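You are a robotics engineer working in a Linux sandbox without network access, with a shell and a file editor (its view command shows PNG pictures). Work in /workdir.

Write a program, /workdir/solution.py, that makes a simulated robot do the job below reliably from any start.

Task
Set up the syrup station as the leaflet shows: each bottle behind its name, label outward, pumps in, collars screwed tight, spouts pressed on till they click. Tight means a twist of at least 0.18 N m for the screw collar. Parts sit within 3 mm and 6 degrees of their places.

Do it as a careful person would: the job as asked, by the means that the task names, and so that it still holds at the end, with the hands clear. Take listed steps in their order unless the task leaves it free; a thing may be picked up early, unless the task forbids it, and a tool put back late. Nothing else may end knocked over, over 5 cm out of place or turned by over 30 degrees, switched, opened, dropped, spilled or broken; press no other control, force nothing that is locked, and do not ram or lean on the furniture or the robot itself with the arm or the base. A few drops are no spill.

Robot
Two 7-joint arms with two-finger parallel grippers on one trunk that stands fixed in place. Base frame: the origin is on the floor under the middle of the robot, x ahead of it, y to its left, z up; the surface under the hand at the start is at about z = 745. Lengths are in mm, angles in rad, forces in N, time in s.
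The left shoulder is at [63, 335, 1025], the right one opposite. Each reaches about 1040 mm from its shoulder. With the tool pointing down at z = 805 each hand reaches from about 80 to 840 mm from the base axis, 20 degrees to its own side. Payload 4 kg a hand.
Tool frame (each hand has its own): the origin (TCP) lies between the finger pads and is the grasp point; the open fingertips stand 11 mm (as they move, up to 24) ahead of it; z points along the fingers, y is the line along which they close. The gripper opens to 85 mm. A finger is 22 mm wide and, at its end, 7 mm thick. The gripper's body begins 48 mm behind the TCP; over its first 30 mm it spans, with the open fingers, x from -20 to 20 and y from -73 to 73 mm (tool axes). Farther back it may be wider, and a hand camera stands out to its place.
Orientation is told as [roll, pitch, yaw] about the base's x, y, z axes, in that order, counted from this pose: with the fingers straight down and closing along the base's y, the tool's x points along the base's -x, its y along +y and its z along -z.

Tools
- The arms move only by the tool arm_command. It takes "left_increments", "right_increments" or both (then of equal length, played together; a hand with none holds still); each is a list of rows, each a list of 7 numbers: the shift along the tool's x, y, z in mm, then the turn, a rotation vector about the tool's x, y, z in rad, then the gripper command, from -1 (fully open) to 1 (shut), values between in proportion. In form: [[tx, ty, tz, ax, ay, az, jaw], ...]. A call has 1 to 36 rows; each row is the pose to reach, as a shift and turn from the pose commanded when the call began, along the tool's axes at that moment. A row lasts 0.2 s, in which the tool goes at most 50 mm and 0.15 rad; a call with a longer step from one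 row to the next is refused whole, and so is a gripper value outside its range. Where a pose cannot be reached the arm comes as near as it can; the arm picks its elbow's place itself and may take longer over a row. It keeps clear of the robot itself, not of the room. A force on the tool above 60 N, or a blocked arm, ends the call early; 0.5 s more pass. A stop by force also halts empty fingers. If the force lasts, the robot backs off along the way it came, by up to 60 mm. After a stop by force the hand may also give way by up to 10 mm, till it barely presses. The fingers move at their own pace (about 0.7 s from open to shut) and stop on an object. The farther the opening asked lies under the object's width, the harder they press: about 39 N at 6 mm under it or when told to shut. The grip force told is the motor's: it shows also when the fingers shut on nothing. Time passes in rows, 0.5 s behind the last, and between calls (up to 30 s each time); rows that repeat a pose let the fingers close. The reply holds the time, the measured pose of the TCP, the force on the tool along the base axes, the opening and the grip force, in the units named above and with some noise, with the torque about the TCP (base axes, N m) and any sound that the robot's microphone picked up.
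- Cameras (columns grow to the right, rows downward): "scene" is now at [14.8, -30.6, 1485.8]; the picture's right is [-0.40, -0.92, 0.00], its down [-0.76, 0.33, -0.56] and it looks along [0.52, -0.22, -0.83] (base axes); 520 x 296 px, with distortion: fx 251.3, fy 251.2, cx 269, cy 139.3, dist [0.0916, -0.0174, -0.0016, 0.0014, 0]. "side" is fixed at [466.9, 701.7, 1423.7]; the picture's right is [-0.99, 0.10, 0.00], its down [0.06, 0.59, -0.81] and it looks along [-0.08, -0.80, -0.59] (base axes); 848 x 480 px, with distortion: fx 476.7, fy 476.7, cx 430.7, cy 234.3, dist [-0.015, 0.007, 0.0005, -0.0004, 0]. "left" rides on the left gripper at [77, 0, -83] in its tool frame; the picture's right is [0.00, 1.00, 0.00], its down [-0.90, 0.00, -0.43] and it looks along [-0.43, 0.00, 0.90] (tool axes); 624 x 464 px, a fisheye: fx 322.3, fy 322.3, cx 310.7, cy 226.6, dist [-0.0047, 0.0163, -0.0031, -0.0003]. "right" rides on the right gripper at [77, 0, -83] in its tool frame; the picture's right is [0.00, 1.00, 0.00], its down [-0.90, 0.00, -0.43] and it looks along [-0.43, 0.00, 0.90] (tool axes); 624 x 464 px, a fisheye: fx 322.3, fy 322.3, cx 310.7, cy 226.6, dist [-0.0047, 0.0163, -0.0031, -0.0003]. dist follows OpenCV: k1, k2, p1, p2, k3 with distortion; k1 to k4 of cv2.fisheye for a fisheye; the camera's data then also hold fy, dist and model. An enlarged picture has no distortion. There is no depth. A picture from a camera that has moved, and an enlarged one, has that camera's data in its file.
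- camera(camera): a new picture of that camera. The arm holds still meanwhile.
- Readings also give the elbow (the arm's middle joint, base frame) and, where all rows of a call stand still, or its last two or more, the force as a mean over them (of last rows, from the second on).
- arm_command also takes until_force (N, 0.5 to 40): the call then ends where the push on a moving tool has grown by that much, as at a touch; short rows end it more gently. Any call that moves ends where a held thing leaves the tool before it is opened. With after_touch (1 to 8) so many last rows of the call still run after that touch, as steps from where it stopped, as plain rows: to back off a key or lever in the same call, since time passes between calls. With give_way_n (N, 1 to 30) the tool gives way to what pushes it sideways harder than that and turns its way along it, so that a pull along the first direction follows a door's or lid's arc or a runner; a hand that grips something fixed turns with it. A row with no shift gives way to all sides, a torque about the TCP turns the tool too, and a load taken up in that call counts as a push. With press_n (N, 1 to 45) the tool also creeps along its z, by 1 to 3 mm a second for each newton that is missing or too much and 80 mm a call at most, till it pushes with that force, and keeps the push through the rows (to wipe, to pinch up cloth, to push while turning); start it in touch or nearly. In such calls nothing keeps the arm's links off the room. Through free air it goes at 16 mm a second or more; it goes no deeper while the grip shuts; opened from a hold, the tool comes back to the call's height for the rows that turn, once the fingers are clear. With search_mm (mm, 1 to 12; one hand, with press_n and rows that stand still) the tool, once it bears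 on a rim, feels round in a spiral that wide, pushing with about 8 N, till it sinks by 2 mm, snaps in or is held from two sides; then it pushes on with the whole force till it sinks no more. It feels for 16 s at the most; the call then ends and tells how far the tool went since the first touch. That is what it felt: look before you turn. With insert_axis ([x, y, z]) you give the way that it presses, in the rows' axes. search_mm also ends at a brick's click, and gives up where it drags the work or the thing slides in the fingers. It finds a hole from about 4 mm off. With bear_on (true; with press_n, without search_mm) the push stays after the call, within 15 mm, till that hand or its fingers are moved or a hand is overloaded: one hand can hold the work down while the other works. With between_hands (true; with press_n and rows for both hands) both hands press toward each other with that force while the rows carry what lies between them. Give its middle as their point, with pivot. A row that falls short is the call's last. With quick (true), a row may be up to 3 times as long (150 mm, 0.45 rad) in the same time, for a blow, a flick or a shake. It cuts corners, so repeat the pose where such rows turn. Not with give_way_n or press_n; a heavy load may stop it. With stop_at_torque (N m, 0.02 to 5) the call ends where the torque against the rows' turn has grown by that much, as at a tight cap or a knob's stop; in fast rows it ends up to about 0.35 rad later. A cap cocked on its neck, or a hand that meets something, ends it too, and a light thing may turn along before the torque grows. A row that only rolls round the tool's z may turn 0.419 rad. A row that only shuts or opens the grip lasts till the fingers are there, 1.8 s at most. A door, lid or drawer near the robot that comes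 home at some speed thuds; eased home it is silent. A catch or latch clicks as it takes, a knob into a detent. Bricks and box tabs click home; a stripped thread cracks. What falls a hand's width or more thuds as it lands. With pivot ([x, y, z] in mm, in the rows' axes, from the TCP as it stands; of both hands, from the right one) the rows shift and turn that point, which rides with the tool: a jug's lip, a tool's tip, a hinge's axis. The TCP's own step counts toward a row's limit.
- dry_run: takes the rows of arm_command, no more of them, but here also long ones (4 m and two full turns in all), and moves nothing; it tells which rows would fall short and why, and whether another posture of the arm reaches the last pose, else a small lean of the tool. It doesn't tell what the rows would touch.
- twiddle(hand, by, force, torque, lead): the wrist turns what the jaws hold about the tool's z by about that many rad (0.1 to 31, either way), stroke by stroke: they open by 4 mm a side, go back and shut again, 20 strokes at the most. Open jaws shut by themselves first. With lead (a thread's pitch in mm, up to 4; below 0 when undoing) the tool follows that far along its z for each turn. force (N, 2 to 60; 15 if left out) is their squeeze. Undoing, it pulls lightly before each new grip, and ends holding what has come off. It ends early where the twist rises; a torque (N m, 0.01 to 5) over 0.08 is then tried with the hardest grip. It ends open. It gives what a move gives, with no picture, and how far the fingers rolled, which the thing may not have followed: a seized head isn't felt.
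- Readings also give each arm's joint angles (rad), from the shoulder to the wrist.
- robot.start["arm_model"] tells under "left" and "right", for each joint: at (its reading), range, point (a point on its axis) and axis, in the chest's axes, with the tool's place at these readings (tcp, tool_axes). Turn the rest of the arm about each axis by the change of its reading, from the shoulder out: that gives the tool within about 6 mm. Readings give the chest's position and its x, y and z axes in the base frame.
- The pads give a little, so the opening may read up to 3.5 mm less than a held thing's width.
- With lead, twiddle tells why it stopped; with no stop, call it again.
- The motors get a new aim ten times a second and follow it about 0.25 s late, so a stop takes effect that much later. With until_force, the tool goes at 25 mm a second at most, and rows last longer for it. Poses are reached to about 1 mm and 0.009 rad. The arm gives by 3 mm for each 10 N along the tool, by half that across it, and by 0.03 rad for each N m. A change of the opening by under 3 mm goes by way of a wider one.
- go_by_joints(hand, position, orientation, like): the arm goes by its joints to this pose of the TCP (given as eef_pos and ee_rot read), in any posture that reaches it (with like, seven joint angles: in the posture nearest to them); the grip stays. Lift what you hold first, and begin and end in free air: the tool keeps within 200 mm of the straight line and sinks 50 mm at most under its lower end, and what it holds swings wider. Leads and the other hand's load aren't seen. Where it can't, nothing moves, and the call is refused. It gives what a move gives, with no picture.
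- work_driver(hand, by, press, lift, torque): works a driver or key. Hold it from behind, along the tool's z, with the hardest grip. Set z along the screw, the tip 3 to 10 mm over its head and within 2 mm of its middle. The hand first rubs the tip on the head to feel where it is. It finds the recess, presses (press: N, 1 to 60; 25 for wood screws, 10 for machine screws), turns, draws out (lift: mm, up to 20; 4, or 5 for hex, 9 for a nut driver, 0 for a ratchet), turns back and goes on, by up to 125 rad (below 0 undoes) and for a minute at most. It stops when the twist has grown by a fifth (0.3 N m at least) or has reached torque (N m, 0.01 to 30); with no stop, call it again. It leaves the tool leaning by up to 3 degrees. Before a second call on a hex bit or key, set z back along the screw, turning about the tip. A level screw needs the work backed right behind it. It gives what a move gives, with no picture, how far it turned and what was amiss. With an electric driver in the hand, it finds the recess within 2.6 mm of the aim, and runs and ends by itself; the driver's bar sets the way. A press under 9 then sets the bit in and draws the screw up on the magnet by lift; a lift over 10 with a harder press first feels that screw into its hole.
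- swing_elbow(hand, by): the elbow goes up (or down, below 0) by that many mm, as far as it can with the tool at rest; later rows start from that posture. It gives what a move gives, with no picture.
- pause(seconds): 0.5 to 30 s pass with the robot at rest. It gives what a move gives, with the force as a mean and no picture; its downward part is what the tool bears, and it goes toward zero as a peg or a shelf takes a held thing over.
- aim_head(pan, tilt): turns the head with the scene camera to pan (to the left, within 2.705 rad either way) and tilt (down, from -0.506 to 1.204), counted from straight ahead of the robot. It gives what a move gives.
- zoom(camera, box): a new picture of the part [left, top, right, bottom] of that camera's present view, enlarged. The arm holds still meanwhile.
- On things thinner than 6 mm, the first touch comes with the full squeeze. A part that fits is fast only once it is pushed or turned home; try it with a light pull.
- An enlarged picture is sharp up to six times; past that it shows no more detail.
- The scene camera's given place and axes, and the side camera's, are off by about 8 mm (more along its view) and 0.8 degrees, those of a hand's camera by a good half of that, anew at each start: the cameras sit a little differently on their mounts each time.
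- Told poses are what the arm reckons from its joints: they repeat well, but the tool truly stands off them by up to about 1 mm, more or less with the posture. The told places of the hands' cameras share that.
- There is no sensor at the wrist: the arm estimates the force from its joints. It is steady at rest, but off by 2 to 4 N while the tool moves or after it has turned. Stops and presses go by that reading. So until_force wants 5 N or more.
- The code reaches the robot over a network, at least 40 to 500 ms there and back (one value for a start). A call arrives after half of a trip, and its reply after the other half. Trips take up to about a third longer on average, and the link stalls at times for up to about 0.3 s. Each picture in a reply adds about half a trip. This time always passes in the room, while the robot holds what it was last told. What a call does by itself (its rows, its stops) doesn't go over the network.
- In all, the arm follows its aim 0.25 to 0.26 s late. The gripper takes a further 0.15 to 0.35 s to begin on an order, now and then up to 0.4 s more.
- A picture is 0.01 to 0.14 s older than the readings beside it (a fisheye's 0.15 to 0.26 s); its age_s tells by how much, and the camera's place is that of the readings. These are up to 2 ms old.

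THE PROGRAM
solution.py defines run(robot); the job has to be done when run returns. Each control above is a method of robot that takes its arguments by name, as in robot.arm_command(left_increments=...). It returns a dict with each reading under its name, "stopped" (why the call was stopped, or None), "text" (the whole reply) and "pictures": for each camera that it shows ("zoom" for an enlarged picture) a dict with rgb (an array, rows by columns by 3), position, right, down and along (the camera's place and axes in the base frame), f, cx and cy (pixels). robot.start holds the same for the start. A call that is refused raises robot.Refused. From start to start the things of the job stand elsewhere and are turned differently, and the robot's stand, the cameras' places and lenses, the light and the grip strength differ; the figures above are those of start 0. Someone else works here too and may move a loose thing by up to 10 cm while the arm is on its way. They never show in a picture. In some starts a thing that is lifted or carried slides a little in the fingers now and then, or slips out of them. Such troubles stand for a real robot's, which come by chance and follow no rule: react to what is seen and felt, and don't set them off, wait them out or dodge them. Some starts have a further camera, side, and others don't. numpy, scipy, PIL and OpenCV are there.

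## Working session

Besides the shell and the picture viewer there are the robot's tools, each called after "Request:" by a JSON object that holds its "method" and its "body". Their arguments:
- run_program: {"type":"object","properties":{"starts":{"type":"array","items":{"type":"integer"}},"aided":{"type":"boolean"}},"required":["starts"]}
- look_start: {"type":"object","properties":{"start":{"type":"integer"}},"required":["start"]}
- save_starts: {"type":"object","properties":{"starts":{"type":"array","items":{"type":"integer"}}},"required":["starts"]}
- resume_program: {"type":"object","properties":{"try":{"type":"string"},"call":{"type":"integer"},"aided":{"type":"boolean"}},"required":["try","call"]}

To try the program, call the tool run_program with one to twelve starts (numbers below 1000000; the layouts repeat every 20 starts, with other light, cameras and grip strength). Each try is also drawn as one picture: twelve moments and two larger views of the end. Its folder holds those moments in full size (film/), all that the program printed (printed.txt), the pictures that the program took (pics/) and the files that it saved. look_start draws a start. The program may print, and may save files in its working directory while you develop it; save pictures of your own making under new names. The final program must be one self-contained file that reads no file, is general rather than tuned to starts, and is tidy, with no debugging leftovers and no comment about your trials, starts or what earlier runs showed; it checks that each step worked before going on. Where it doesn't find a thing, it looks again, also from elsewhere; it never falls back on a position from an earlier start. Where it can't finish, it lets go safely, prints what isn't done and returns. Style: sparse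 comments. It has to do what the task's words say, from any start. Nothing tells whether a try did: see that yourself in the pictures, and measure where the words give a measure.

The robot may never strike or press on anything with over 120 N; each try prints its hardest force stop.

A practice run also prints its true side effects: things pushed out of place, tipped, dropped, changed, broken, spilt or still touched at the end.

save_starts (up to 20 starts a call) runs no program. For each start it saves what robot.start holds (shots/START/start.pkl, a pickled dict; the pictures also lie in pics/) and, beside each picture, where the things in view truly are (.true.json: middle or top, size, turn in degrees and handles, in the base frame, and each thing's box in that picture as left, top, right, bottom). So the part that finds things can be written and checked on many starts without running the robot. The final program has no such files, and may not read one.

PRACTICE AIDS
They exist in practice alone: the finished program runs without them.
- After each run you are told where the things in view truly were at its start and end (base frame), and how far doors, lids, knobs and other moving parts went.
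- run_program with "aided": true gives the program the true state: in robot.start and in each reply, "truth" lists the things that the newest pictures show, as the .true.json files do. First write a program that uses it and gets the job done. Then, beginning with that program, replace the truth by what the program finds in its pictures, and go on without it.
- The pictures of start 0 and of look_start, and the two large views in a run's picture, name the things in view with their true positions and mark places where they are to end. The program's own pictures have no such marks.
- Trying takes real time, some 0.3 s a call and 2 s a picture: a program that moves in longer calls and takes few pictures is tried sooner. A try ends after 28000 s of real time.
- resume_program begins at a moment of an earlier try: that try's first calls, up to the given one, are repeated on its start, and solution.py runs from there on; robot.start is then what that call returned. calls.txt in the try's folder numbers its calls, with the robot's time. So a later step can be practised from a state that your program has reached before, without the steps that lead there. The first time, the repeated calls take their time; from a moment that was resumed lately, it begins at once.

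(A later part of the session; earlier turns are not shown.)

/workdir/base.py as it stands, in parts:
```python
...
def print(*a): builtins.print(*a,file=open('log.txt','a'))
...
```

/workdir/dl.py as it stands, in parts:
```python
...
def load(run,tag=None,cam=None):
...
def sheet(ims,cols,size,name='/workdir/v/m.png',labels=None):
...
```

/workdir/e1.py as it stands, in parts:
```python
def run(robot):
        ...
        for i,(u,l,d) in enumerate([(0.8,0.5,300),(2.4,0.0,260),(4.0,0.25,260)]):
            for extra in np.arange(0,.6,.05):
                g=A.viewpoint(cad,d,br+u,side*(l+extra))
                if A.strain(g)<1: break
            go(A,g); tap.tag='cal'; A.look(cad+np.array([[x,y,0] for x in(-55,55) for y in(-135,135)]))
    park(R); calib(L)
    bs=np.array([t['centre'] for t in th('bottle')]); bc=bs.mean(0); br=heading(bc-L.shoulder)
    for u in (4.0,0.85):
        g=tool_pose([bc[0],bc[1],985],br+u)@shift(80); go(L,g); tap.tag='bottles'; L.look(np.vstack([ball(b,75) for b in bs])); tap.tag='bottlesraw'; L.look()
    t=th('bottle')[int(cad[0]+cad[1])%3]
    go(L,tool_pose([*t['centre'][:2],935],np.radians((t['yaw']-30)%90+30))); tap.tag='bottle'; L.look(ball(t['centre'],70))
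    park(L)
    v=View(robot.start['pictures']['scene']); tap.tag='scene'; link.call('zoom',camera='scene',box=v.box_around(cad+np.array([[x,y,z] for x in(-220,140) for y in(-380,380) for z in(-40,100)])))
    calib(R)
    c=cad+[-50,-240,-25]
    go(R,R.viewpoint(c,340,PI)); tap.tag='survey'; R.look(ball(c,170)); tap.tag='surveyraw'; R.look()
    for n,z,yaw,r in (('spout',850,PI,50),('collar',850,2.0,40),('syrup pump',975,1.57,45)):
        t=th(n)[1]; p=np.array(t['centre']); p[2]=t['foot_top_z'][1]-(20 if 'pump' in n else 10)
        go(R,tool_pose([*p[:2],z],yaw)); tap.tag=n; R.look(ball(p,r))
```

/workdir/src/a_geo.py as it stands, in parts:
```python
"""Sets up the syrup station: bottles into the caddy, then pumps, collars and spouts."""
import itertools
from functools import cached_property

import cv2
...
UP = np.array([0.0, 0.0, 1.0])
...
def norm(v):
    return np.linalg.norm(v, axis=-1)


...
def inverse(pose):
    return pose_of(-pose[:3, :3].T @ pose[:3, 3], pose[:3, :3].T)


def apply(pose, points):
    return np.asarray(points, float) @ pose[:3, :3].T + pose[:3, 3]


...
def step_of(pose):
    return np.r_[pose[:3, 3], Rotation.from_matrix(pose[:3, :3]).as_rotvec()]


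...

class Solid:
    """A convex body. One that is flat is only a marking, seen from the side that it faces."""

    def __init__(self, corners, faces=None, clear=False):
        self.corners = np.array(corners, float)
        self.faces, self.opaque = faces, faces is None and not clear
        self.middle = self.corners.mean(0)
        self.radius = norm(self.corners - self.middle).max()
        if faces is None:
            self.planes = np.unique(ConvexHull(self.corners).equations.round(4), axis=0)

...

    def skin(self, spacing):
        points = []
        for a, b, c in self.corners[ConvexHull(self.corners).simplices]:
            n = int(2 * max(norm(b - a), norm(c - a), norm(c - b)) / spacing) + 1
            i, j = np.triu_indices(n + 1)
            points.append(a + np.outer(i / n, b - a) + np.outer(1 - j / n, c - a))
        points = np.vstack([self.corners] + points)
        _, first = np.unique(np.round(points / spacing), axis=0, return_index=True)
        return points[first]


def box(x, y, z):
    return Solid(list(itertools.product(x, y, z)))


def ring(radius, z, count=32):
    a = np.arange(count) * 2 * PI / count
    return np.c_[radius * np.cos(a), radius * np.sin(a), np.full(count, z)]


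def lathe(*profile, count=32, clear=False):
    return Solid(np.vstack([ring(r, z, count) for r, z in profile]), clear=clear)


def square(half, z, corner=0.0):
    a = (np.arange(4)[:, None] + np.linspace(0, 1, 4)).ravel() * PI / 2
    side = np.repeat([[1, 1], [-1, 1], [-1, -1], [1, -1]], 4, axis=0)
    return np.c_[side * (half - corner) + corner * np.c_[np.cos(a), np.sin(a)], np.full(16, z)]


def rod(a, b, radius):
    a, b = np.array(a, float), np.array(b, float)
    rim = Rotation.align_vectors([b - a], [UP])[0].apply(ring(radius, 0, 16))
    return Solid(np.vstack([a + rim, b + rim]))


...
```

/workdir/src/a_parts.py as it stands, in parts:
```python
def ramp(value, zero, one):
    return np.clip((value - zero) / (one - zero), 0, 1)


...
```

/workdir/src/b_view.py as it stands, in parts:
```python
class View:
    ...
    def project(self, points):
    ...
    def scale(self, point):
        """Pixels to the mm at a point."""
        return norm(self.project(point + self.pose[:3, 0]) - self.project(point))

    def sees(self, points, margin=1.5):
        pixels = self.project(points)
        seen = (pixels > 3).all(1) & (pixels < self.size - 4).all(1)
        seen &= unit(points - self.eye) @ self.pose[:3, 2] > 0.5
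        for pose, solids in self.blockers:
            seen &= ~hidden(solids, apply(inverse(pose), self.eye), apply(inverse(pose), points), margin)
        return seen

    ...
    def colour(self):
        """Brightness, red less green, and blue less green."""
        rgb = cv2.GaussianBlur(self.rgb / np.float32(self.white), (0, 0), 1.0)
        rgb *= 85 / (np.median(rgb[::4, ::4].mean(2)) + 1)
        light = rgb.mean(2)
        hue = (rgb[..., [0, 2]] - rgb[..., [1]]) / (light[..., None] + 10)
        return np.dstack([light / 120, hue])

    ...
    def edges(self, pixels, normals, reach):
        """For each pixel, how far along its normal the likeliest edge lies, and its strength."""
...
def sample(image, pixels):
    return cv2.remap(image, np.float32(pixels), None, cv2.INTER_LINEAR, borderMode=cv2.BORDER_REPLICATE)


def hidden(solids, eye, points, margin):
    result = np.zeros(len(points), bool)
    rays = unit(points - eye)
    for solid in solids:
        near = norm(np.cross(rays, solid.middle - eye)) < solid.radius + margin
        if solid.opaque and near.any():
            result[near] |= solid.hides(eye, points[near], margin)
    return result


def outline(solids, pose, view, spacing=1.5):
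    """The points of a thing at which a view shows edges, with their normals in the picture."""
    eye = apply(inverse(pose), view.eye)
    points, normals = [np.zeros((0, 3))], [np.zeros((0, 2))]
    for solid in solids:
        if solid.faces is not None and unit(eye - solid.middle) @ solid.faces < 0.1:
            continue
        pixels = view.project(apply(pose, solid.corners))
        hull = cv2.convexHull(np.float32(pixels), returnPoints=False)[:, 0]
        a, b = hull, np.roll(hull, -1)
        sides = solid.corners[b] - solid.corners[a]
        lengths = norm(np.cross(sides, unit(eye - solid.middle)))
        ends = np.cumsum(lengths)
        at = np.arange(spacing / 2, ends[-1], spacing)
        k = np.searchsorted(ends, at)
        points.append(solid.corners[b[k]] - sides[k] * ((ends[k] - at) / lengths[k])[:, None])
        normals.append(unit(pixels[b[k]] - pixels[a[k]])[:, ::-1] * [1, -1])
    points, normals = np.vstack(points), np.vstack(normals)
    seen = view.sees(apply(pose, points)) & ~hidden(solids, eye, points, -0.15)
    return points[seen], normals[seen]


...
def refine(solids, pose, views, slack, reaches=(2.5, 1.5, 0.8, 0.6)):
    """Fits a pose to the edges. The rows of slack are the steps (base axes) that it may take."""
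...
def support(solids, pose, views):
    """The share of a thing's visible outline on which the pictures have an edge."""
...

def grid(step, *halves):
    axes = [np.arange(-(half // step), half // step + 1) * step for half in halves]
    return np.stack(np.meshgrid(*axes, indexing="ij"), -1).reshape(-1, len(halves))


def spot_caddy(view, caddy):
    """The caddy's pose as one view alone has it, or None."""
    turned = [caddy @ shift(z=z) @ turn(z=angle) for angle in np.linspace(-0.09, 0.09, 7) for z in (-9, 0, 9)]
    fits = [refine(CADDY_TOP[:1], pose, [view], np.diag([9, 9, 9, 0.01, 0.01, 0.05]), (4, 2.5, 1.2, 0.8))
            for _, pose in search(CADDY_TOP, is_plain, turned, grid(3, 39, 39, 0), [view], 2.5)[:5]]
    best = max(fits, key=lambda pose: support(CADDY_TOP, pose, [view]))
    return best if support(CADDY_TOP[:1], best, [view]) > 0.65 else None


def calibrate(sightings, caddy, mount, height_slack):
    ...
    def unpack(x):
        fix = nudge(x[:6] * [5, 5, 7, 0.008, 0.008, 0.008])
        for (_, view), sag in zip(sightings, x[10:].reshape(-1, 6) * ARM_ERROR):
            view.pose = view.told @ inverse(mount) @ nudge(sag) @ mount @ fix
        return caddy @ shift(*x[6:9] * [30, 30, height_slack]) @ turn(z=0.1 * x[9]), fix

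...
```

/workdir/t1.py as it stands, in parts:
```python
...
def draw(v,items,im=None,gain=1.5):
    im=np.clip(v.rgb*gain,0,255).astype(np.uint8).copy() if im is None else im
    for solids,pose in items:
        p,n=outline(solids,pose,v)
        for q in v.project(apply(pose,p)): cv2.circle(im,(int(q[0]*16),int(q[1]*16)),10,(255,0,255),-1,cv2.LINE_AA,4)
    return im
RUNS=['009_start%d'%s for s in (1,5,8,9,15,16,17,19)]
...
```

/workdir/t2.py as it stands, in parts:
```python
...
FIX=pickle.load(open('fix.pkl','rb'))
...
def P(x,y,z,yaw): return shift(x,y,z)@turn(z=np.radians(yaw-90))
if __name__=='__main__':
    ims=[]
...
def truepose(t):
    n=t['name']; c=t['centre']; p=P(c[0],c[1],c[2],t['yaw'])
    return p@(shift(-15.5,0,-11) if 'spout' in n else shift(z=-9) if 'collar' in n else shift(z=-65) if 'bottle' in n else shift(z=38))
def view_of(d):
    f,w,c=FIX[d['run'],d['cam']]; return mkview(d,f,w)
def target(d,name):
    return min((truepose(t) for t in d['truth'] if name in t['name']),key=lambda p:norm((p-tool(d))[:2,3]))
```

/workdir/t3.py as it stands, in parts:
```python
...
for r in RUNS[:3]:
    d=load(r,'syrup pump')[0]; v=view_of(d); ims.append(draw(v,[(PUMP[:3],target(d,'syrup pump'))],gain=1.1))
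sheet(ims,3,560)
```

View /workdir/v/m.png

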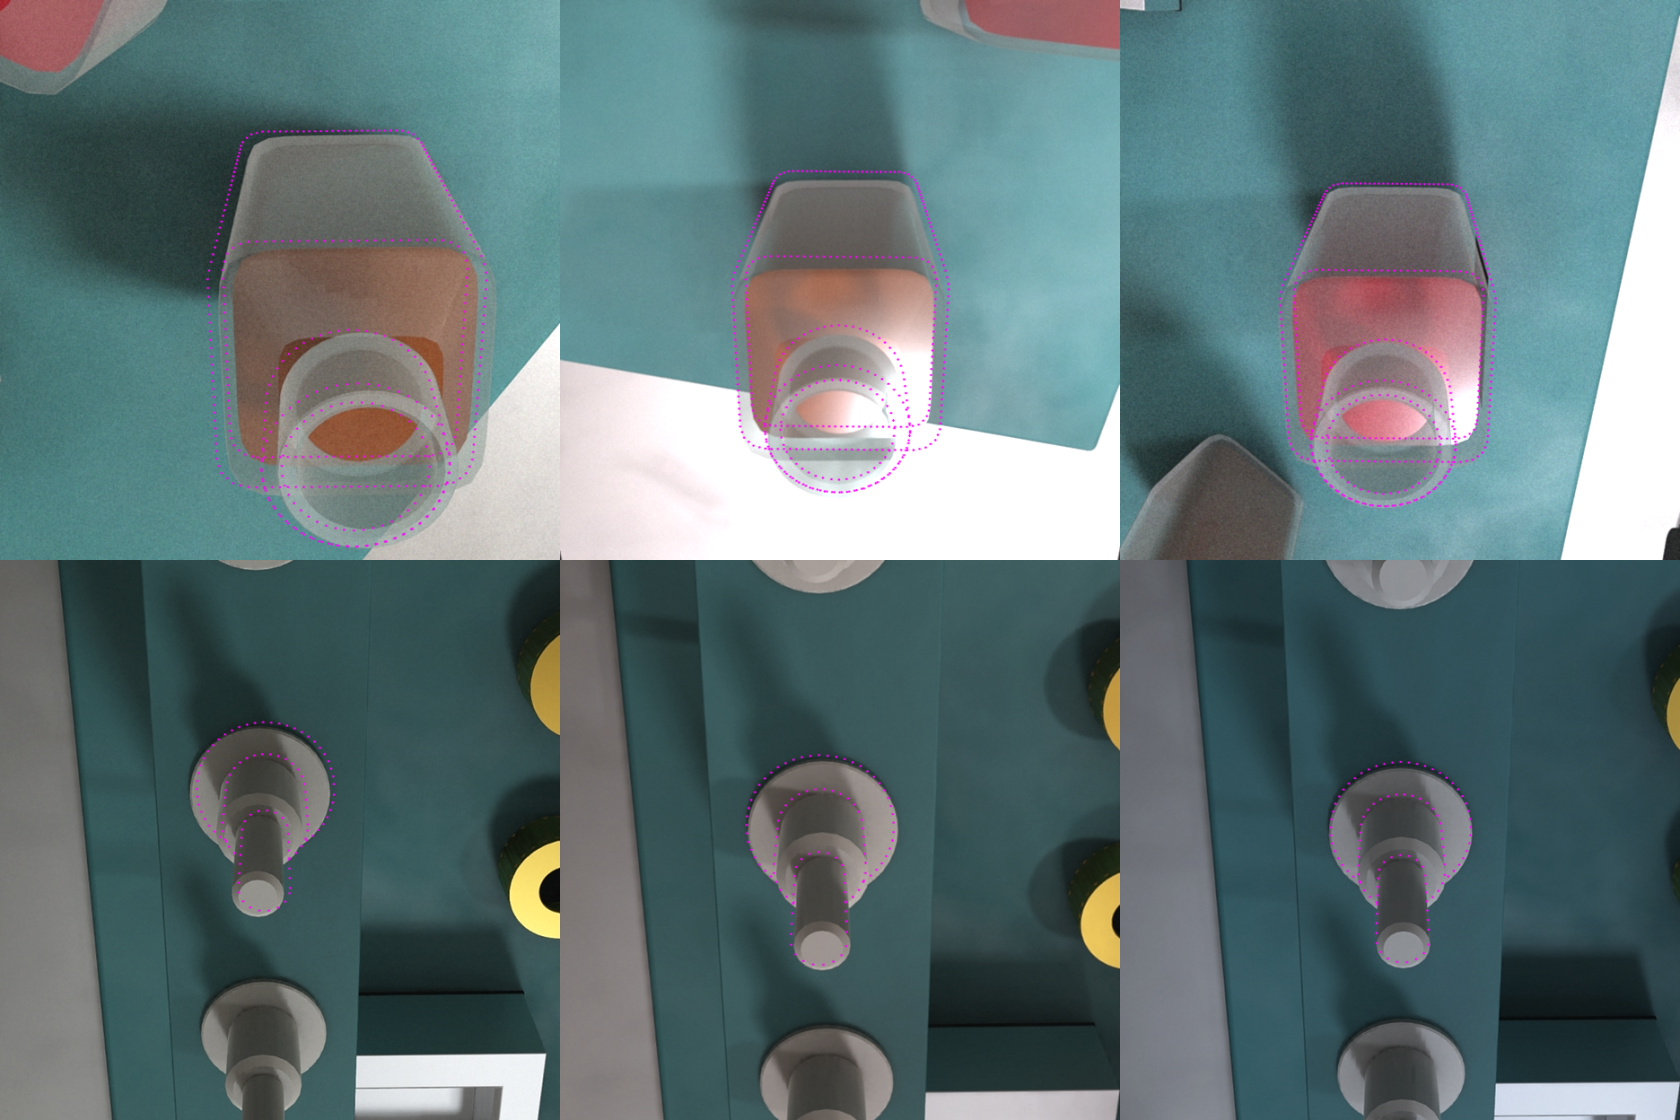

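```bash
cd /workdir && cat > t5.py <<'E'
from t2 import *
def fit(make,par,data,slack,rounds=5,step=.4):
    par=dict(par); poses=[p for v,p in data]
    for it in range(rounds):
        S=make(**par)
        poses=[refine(S,p0,[v],slack) if it==0 else refine(S,p,[v],slack,(.8,.6)) for (v,p0),p in zip(data,poses)]
        def score(q):
            S=make(**q); t=0;n=0
            for (v,_),p in zip(data,poses):
                pts,nr=outline(S,p,v); sc=v.scale(apply(p,pts.mean(0))); o,s=v.edges(v.project(apply(p,pts)),nr,max(2,1.0*sc))
                t+=(np.exp(-.5*(o/sc/.3)**2)*ramp(s,.01,.04)).sum(); n+=len(pts)
            return t/n
        best=score(par)
        for k in par:
            for d in (step*4,-step*4,step*2,-step*2,step,-step):
                q=dict(par); q[k]=round(par[k]+d,2); s=score(q)
                if s>best+2e-4: best,par=s,q
        print(round(best,3),par); step*=.65
    for (v,p0),p in zip(data,poses): print((p-p0)[:3,3],np.degrees(step_of(inverse(p0)@p)[3:]),round(support(make(**par),p,[v]),2))
    return [draw(v,[(make(**par),p)],gain=1.4) for (v,_),p in zip(data,poses)]
def data(tag,name): return [(view_of(d),target(d,name)) for r in RUNS for d in load(r,tag)]
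def bottle(c,sh,nr,ir,lz,lh,lc,nz,bz):
    return [Solid(np.vstack([square(22.5, 0, c),square(24, bz, c), square(24, sh, c), square(14, 110, 6)]),clear=True), lathe((nr, nz), (nr, 130),clear=True),Solid(square(lh,lz,lc),UP),Solid(ring(nr,130),UP),Solid(ring(ir,130),UP)]
def pump(fr,ft,hr,hz,ht,sr,sz,tr,tz):
    return [lathe((fr, 0), (fr, ft)), lathe((hr, ft), (hr, hz), (sr, ht)), lathe((sr, 20), (sr, sz), (tr, tz)),Solid(ring(tr,tz),UP)]
def collar(r,z,tr,hr): return [lathe((r, 0), (r, z), (tr, 18)), Solid(ring(hr, 18), UP), Solid(ring(tr, 18), UP)]
def spout(r,z0,z1,tr,br,x1,z2,x2,z3,nr,nr2,z4): return [lathe((r, z0), (r, z1), (tr, 22)), lathe((br, 0), (br, z0)), Solid(ring(tr, 22), UP),rod((10, 0, z4), (x1, 0, z2), nr), rod((x1, 0, z2), (x2, 0, z3), nr2)]
if __name__=='__main__':
    SL=np.diag([5,5,.3,1e-4,1e-4,.2])
    Db=data('bottle','bottle')
    for r in RUNS[:3]:
        for d in load(r,'bottles'):
            v=view_of(d); Db+=[(v,truepose(t)) for t in d['truth'] if 'bottle' in t['name']][:2]
    ims=fit(bottle,dict(c=6,sh=93,nr=13.3,ir=11,lz=88,lh=22,lc=5,nz=110,bz=2),Db,SL)[:2]
    ims+=fit(pump,dict(fr=13,ft=2,hr=7.5,hz=18,ht=21,sr=4,sz=41,tr=3,tz=42),data('syrup pump','syrup pump'),SL)[:1]
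    ims+=fit(collar,dict(r=18,z=17,tr=17.3,hr=8.3),data('collar','collar'),SL)[:1]
    ims+=fit(spout,dict(r=14,z0=14,z1=20,tr=12,br=9,x1=34,z2=17,x2=42.5,z3=10,nr=3.2,nr2=3.2,z4=18),data('spout','spout'),SL)[:2]
    sheet(ims,3,520)
E
time python t5.py
```

```text
0.548 {'c': 6.8, 'sh': 95.8, 'nr': 13.3, 'ir': 11.4, 'lz': 89.6, 'lh': 22, 'lc': 7.0, 'nz': 112.8, 'bz': 1.6}
0.656 {'c': 7.32, 'sh': 97.1, 'nr': 13.3, 'ir': 11.4, 'lz': 89.6, 'lh': 22, 'lc': 7.26, 'nz': 114.36, 'bz': 1.6}
0.673 {'c': 7.83, 'sh': 97.27, 'nr': 13.3, 'ir': 11.4, 'lz': 89.6, 'lh': 22, 'lc': 7.26, 'nz': 114.36, 'bz': 1.6}
0.683 {'c': 8.05, 'sh': 97.27, 'nr': 13.41, 'ir': 11.4, 'lz': 89.6, 'lh': 22, 'lc': 7.37, 'nz': 114.36, 'bz': 1.6}
0.687 {'c': 8.05, 'sh': 97.41, 'nr': 13.41, 'ir': 11.4, 'lz': 89.67, 'lh': 22, 'lc': 7.37, 'nz': 114.36, 'bz': 1.6}
[-0.51  1.87  0.6 ] [ 0.   -0.    0.48] 0.85
[-0.31  2.5  -0.38] [-0.   -0.    0.94] 0.88
[0.2  0.74 0.66] [-0.    0.    0.21] 0.88
[-0.48  0.32  0.26] [-0.    0.    0.28] 0.85
[-1.23  0.25  0.74] [-0.    0.   -0.43] 0.86
[-0.27 -0.45  0.59] [ 0.    0.   -0.31] 0.85
[-0.72  0.95  0.82] [ 0.   -0.    0.09] 0.84
[-0.41  1.35  0.21] [ 0.   -0.    0.14] 0.86
[-1.43  0.76  0.05] [ 0.   -0.    0.55] 0.79
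[-0.47  1.04  0.82] [ 0.   -0.    0.51] 0.83
[  5.67   7.58 -11.16] [0.   0.   1.57] 0.54
[-2.74 -0.09  2.56] [-0.   -0.    2.15] 0.36
[-0.09  0.42 -0.4 ] [-0.   -0.    0.72] 0.82
[0.78 1.82 0.68] [-0.    0.    0.25] 0.75
[ 0.1   2.54 -0.63] [-0.    0.    0.91] 0.79
[ 1.41  3.51 -0.69] [-0.    0.    0.42] 0.68
[ 0.3  -0.44  0.22] [-0.   -0.   -0.26] 0.81
[ 0.56 -0.04  0.53] [-0.   -0.    0.35] 0.76
[ 0.76  1.28 -0.44] [-0.    0.   -0.03] 0.8
[ 1.59  1.21 -0.49] [-0.   -0.    0.47] 0.76
0.826 {'fr': 13, 'ft': 2, 'hr': 7.5, 'hz': 18.4, 'ht': 22.6, 'sr': 4, 'sz': 40.6, 'tr': 3.4, 'tz': 40.4}
0.845 {'fr': 13, 'ft': 2, 'hr': 7.5, 'hz': 18.14, 'ht': 21.3, 'sr': 4, 'sz': 40.6, 'tr': 3.92, 'tz': 40.66}
0.855 {'fr': 13, 'ft': 1.83, 'hr': 7.5, 'hz': 18.14, 'ht': 21.3, 'sr': 4, 'sz': 40.6, 'tr': 4.09, 'tz': 40.49}
0.87 {'fr': 13.11, 'ft': 1.61, 'hr': 7.5, 'hz': 18.14, 'ht': 21.08, 'sr': 3.89, 'sz': 40.6, 'tr': 4.09, 'tz': 40.49}
0.876 {'fr': 13.11, 'ft': 1.54, 'hr': 7.5, 'hz': 18.14, 'ht': 21.08, 'sr': 3.89, 'sz': 40.6, 'tr': 4.02, 'tz': 40.42}
[1.04 0.73 1.02] [-0.    0.   -1.94] 0.87
[-0.45  0.88  0.4 ] [-0.   -0.   -0.84] 0.87
[-0.01  0.6   1.16] [-0.    0.    0.06] 0.86
[-0.2   0.95  0.26] [ 0.    0.   -0.24] 0.84
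[-0.33  1.11  0.74] [-0.    0.    1.63] 0.86
[0.34 0.43 0.83] [-0.    0.    0.08] 0.85
[0.55 1.56 0.5 ] [-0.    0.   -2.45] 0.86
[0.62 0.29 1.2 ] [-0.    0.    1.93] 0.87
0.771 {'r': 17.6, 'z': 17.8, 'tr': 17.7, 'hr': 8.3}
0.961 {'r': 17.6, 'z': 17.8, 'tr': 17.7, 'hr': 8.3}
0.963 {'r': 17.6, 'z': 18.14, 'tr': 17.7, 'hr': 8.47}
0.967 {'r': 17.6, 'z': 18.14, 'tr': 17.7, 'hr': 8.36}
0.971 {'r': 17.67, 'z': 17.71, 'tr': 17.7, 'hr': 8.36}
[1.57 0.17 2.31] [0.   0.   3.39] 0.93
[-0.12 -0.24  2.13] [-0.    0.   -2.72] 0.93
[ 0.13 -0.5   1.95] [-0.    0.   -0.97] 0.93
[-0.06 -0.06  1.55] [-0.    0.   -0.66] 0.93
[-0.23  0.39  1.81] [0.   0.   1.34] 0.93
[ 0.77 -0.27  2.05] [ 0.    0.   -6.04] 0.93
[0.87 0.36 2.22] [-0.    0.   -1.18] 0.93
[0.62 0.05 1.82] [0.   0.   3.43] 0.93
0.809 {'r': 14, 'z0': 14, 'z1': 20, 'tr': 12, 'br': 7.4, 'x1': 36.8, 'z2': 18.2, 'x2': 39.7, 'z3': 10, 'nr': 3.6, 'nr2': 3.2, 'z4': 18}
0.826 {'r': 14, 'z0': 14, 'z1': 20, 'tr': 12, 'br': 7.4, 'x1': 36.54, 'z2': 18.2, 'x2': 39.96, 'z3': 10, 'nr': 3.6, 'nr2': 3.2, 'z4': 17.74}
0.838 {'r': 14, 'z0': 14, 'z1': 20, 'tr': 12, 'br': 7.4, 'x1': 36.54, 'z2': 18.2, 'x2': 39.96, 'z3': 10, 'nr': 3.43, 'nr2': 3.2, 'z4': 18.42}
0.841 {'r': 14, 'z0': 14.11, 'z1': 19.89, 'tr': 12, 'br': 7.4, 'x1': 36.54, 'z2': 18.31, 'x2': 39.96, 'z3': 10, 'nr': 3.43, 'nr2': 3.2, 'z4': 18.42}
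0.842 {'r': 14, 'z0': 14.04, 'z1': 19.89, 'tr': 12, 'br': 7.4, 'x1': 36.54, 'z2': 18.24, 'x2': 39.96, 'z3': 10, 'nr': 3.43, 'nr2': 3.27, 'z4': 18.42}
[1.48 0.57 0.31] [ 0.    0.   -0.02] 0.68
[-0.51  0.07  0.87] [-0.   -0.    0.17] 0.87
[-0.64  0.05  0.54] [-0.   -0.   -0.04] 0.86
[-1.39  0.42  0.15] [ 0.   -0.   -0.48] 0.86
[-1.11  0.38  0.76] [-0.   -0.   -0.19] 0.88
[-0.2  -0.08  0.24] [-0.   -0.   -0.19] 0.8
[0.68 1.09 0.78] [-0.   -0.    0.23] 0.85
[-0.44  0.2  -0.09] [-0.   -0.   -0.38] 0.73
real	0m50.325s
user	0m48.169s
sys	0m0.345s
```

View /workdir/v/m.png

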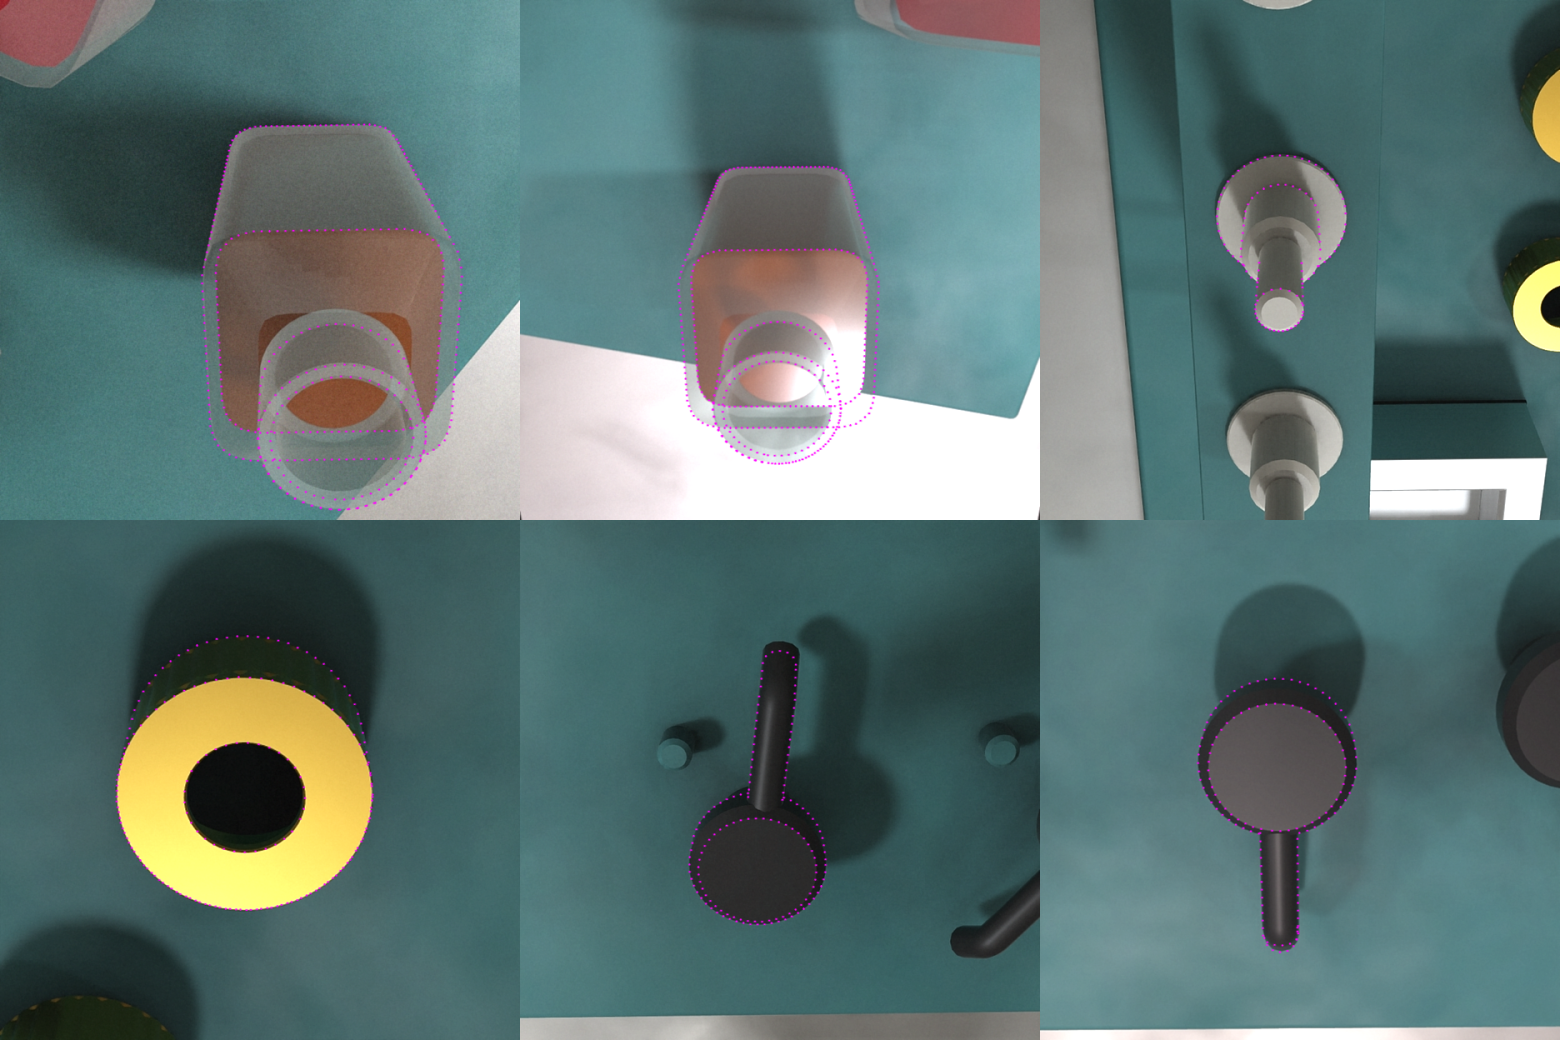

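```bash
cd /workdir && cat > t3.py <<'E'
from t2 import *
import collections
S=collections.defaultdict(list)
for r in RUNS:
  for tag in ('bottles','bottle','survey','spout','collar','syrup pump','bottlesraw','surveyraw'):
    for d in load(r,tag):
        v=view_of(d); cad=FIX[r,d['cam']][2]
        def put(n,pts):
            k=v.sees(pts)
            if k.mean()>.8: S[n].append(np.median(sample(v.colour,v.project(pts[k])[None])[0],0))
        b=apply(cad,grid(15,130,330,0)+[40,0,0]); put('board',b[v.sees(b)])
        b=apply(cad,np.vstack([grid(10,130,0,0)+[40,y,-12] for y in(-380,380)])); b=b[v.sees(b)]
        if len(b)>5: put('table',b)
        for t in d['truth']:
            n=t['name']; p=truepose(t)
            if 'bottle' in n: put(n[:4]+' top',apply(p,square(17,90,5))); put(n[:4]+' side',apply(p,square(10,15,5)))
            if 'collar' in n: put('collar',apply(p,ring(13,18)))
            if 'spout' in n: put('spout',apply(p,ring(7,22)))
            if n=='syrup pump' and d['cam']=='right': put('pump',apply(p,ring(10,2)))
for n,a in S.items(): print(n,len(a),*np.percentile(a,[0,10,50,90,100],axis=0).T)
E
python t3.py 2>/dev/null
```

```text
board 80 [0.63 0.64 0.69 0.76 0.91] [-0.38 -0.37 -0.35 -0.32 -0.29] [-0.01  0.    0.02  0.03  0.04]
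table 49 [0.69 0.88 1.1  1.69 1.86] [-0.03 -0.02 -0.    0.02  0.03] [-0.04 -0.03 -0.01  0.    0.01]
cara top 35 [0.58 0.65 0.72 0.77 0.87] [0.15 0.19 0.25 0.28 0.29] [-0.16 -0.15 -0.13 -0.1  -0.07]
cara side 37 [0.36 0.42 0.49 0.59 0.7 ] [0.02 0.03 0.06 0.09 0.11] [-0.11 -0.1  -0.07 -0.06 -0.05]
mint top 33 [0.62 0.68 0.72 0.76 0.79] [-0.38 -0.37 -0.33 -0.28 -0.24] [-0.33 -0.3  -0.27 -0.23 -0.2 ]
mint side 35 [0.43 0.48 0.59 0.68 0.84] [-0.34 -0.33 -0.28 -0.16  0.01] [-0.22 -0.22 -0.2  -0.12 -0.11]
rasp top 34 [0.63 0.66 0.71 0.79 0.8 ] [0.31 0.47 0.52 0.56 0.6 ] [0.01 0.01 0.03 0.04 0.05]
rasp side 42 [0.43 0.44 0.55 0.69 0.73] [0.17 0.22 0.27 0.49 0.52] [-0.03 -0.01  0.01  0.02  0.04]
pump 64 [0.92 0.99 1.18 1.41 1.53] [-0.    0.    0.01  0.02  0.02] [-0.05 -0.04 -0.03 -0.03 -0.02]
collar 64 [0.39 0.52 0.91 1.4  1.58] [0.13 0.18 0.24 0.28 0.31] [-0.62 -0.61 -0.59 -0.54 -0.29]
spout 58 [0.26 0.32 0.47 0.62 0.76] [-0.01  0.    0.01  0.02  0.03] [-0.01 -0.01  0.01  0.02  0.02]
```

```bash
cd /workdir && cat > src/a_parts.py <<'E'


def ramp(value, zero, one):
    return np.clip((value - zero) / (one - zero), 0, 1)


# Colour tests take the three channels of View.colour.

def is_teal(light, red, blue):
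    return ramp(red, -0.1, -0.2) * ramp(blue - red, 0.08, 0.16)


def is_plain(light, red, blue):
    return ramp(abs(red), 0.24, 0.1) * ramp(abs(blue), 0.18, 0.08)


def is_white(light, red, blue):
    return is_plain(light, red, blue) * ramp(light, 0.4, 0.85)


def is_black(light, red, blue):
    return is_plain(light, red, blue) * ramp(light, 1.0, 0.7)


def is_gold(light, red, blue):
    return ramp(red - 2 * blue, 0.3, 0.65) * ramp(blue, -0.15, -0.3)


def is_green(light, red, blue):
    return ramp(red, 0.0, -0.15) * ramp(blue, -0.08, -0.18)


def is_brown(light, red, blue):
    return ramp(red, 0.0, 0.15) * ramp(blue, -0.03, -0.09) * ramp(blue, -0.4, -0.28)


def is_red(light, red, blue):
    return ramp(red, 0.08, 0.28) * ramp(blue, -0.09, -0.04)


@dataclass(eq=False)
class Kind:
    """A part's origin lies on its axis where it bears on its seat; x points to its label or nozzle."""
    name: str
    tint: object
    solids: list
    count: int
    mark: float  # the height at which its colour shows best
    symmetry: int  # the turns that give the same outline; 0 if it is round
    width: float  # where it is gripped
    grip_floor: float  # how far down the fingertips come
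    grip_depths: tuple
    grip_ways: tuple  # degrees
    seat: float  # its place above the caddy's foot
    plunge: float  # how far above that it is lined up

    @cached_property
    def skin(self):
        return skin_of(self.solids, 5)

    @property
    def top(self):
        return [solid for solid in self.solids if solid.middle[2] > 0]


CADDY = [box((-40, 40), (-120, 120), (0, 36))]
POCKETS = (-80, 0, 80)
CADDY_TOP = [Solid([(x, y, 36) for x in (-40, 40) for y in (-120, 120)], UP)] + [
    Solid(square(27, 36) + [0, y, 0], UP) for y in POCKETS]
BOARD_THICKNESS, RACK_HEIGHT, RACK_SPAN = 12, 126, 110

GLASS = [Solid(np.vstack([square(22.5, 0, 8), square(24, 1.6, 8), square(24, 97, 8), square(14, 110, 6)]), clear=True),
         lathe((13.4, 110), (13.4, 130), clear=True),
         Solid(square(22, 90, 7.3), UP), Solid(ring(13.4, 130), UP), Solid(ring(11.4, 130), UP)]
MINT, CARAMEL, RASPBERRY = BOTTLES = [
    Kind(f"{name} bottle", tint, GLASS, count=1, mark=80, symmetry=4, width=48, grip_floor=69, grip_depths=(14,),
         grip_ways=(0, 90, 180, 270), seat=8, plunge=44)
    for name, tint in (("mint", is_green), ("caramel", is_brown), ("raspberry", is_red))]
PUMP = Kind("pump", is_white,
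            [lathe((13.1, 0), (13.1, 1.8)), lathe((7.5, 1.8), (7.5, 18.6), (4, 21.6)),
             lathe((4, 21), (4, 41), (3, 42)), Solid(ring(3, 42), UP),
             lathe((9.3, 0), (9.3, -34), (3, -40), count=16), lathe((3, -40), (3, -118), count=12)],
            count=3, mark=4, symmetry=0, width=15, grip_floor=3.8, grip_depths=(8, 4),
            grip_ways=tuple(range(0, 360, 15)), seat=138, plunge=134)
COLLAR = Kind("collar", is_gold,
              [lathe((17.9, 0), (17.9, 18)), Solid(ring(8.4, 18), UP), Solid(ring(17.9, 18), UP),
               Solid(ring(14.5, 0), -UP)],
              count=3, mark=16, symmetry=0, width=36, grip_floor=2, grip_depths=(8,),
              grip_ways=tuple(range(0, 360, 15)), seat=131.5, plunge=82)
SPOUT = Kind("spout", is_black,
             [lathe((14, 14), (14, 20), (12, 22)), lathe((8.5, 0), (8.5, 14)), Solid(ring(12, 22), UP),
              rod((10, 0, 18.4), (35.5, 0, 18.2), 3.5), rod((35.5, 0, 18.2), (42, 0, 12), 3.4)],
             count=3, mark=17, symmetry=1, width=28, grip_floor=9, grip_depths=(8, 5),
             grip_ways=(0, 180, 20, -20, 160, 200, 40, -40, 140, 220), seat=170, plunge=38)
KINDS = BOTTLES + [PUMP, COLLAR, SPOUT]


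@dataclass(eq=False)
class Thing:
    kind: Kind
    pose: np.ndarray
    pocket: object = None  # set once it is fitted
    label_known: bool = False

    @property
    def mark(self):
        return apply(self.pose, [0, 0, self.kind.mark])
E
python - <<'E'
s=open('src/a_geo.py').read()
s=s.replace("import itertools\nfrom functools import cached_property","import itertools\nfrom dataclasses import dataclass\nfrom functools import cached_property, lru_cache")
i=s.index("    def skin(self");j=s.index("def box(")
s=s[:i]+'''
def skin_of(solids, spacing):
    points = [solid.corners for solid in solids]
    for solid in solids:
        if solid.faces is None:
            for a, b, c in solid.corners[ConvexHull(solid.corners).simplices]:
                n = int(2 * max(norm(b - a), norm(c - a), norm(c - b)) / spacing) + 1
                i, j = np.triu_indices(n + 1)
                points.append(a + np.outer(i / n, b - a) + np.outer(1 - j / n, c - a))
    points = np.vstack(points)
    return points[np.unique(np.round(points / spacing), axis=0, return_index=True)[1]]


'''+s[j:]
s=s.replace("self.faces, self.opaque = faces, faces is None and not clear","self.faces, self.clear = faces, clear")
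s=s.replace('''class Solid:''','''def grid(step, *halves):
    axes = [np.arange(-(half // step), half // step + 1) * step for half in halves]
    return np.stack(np.meshgrid(*axes, indexing="ij"), -1).reshape(-1, len(halves))


class Solid:''')
open('src/a_geo.py','w').write(s)
s=open('src/b_view.py').read()
s=s.replace("if solid.opaque and near.any():","if solid.faces is None and near.any():")
s=s.replace("~hidden(solids, eye, points, -0.15)","~hidden([s for s in solids if not s.clear], eye, points, -0.15)")
i=s.index("def grid(");j=s.index("def spot_caddy")
s=s[:i]+s[j:]
s=s.replace("x[10:].reshape(-1, 6) * ARM_ERROR","x[10:].reshape(-1, 6) * [0.5, 0.5, 0.5, 0.0015, 0.0015, 0.003]")
open('src/b_view.py','w').write(s)
E
cat > t3.py <<'E'
from t2 import *
ims=[]
for n in ('hand','hand2','hand3'):
    p=pickle.load(open(f'runs/005_start14/{n}.pkl','rb')); print(type(p), p.keys() if isinstance(p,dict) else len(p))
E
python t3.py; cat runs/005_start14/calls.txt | cut -c1-150 | head -20; head -c 1500 runs/005_start14/printed.txt; ls runs/005_start14
```

```text
<class 'dict'> dict_keys(['position', 'right', 'down', 'along', 'f', 'cx', 'cy', 'age_s', 'rgb'])
<class 'dict'> dict_keys(['position', 'right', 'down', 'along', 'f', 'cx', 'cy', 'age_s', 'rgb'])
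<class 'dict'> dict_keys(['position', 'right', 'down', 'along', 'f', 'cx', 'cy', 'age_s', 'rgb'])
1 0.3 s dry_run
2 0.7 s dry_run
3 1.1 s dry_run
4 4.9 s arm_command
5 6.2 s arm_command
6 7.3 s arm_command
7 8.5 s arm_command
8 8.9 s camera
9 11.3 s arm_command
10 13.5 s arm_command
11 15.7 s arm_command
12 16.2 s camera
13 19.5 s arm_command
14 21.4 s arm_command
15 23.3 s arm_command
16 24.4 s arm_command
17 24.9 s camera
18 28.8 s arm_command
19 29.2 s camera
20 29.9 s zoom
left hand would fall short: row 2 (row 2: joint 6 at its end (1 is at the shoulder); short by 324.0 mm and 0.0 rad; no clear posture reaches the last pose from here) {'stopped': None, 'left hand would fall short': 'row 2 (row 2: joint 6 at its end (1 is at the shoulder); short by 324.0 mm and 0.0 rad; no clear posture reaches the last pose from here)', 'pictures': {}}
every row is in reach
left hand would fall short: row 2 (row 2: joint 6, 7 at its end (1 is at the shoulder); short by 1.0 mm and 1.152 rad; another posture of the arm reaches the last pose)
over t 4.9 p [414.6, 114.7, 980.5] r [-0.002, 0.002, 1.662] F [2.0, -0.7, -0.9] T [0.22, 0.03, -0.09] gap 85.1 0.1 q [0.576, 0.314, 0.044, 1.702, -0.016, 1.126, 0.953] stop None ["left joints allow a turn about the tool's z of: [2.269, -5.061]"]
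  fine [0.4 0.5 0. ] [ 0.002  0.003 -0.007]
  fine [-0.1 -0.3 -0.3] [0.002 0.002 0.002]
  fine [-0.2 -0.4 -0.4] [-0.002 -0.005  0.002]
down t 11.3 p [415.7, 114.9, 850.1] r [-0.005, 0.002, 1.66] F [2.2, -0.8, -1.0] T [0.2, 0.02, -0.18] gap 85.1 0.1 q [0.585, 0.504, 0.058, 1.904, -0.038, 0.73, 0.977] stop None ["left joints allow a turn about the tool's z of: [3.142, -5.061]"]
grip t 13.5 p [415.3, 114.9, 850.2] r [-0.007, 0.002, 1.66] F [2.4, -0.4, -2.1] T [0.11, 0.11, -0.14] gap 47.9 28.7 q [0.585, 0.503, 0.059, 1.908, -0.038, 0.726, 0.976] stop None ["left joints allow a turn about the tool's z of: [3.142, -5.061]"]
up t 15.7 p [415.3, 115.1, 910.0] r [-0.005, 0.003, 1.661] F [2.3,b0.pkl
b0.png
b1.pkl
b1.png
b2.pkl
b2.png
c0.pkl
c0.png
c1.pkl
c1.png
c2.pkl
c2.png
c3.pkl
c3.png
calls.txt
film
film.png
hand.pkl
hand.png
hand2.pkl
hand2.png
hand3.pkl
hand3.png
p0.pkl
p0.png
p1.pkl
p1.png
p2.pkl
p2.png
pics
printed.txt
solution.py
```

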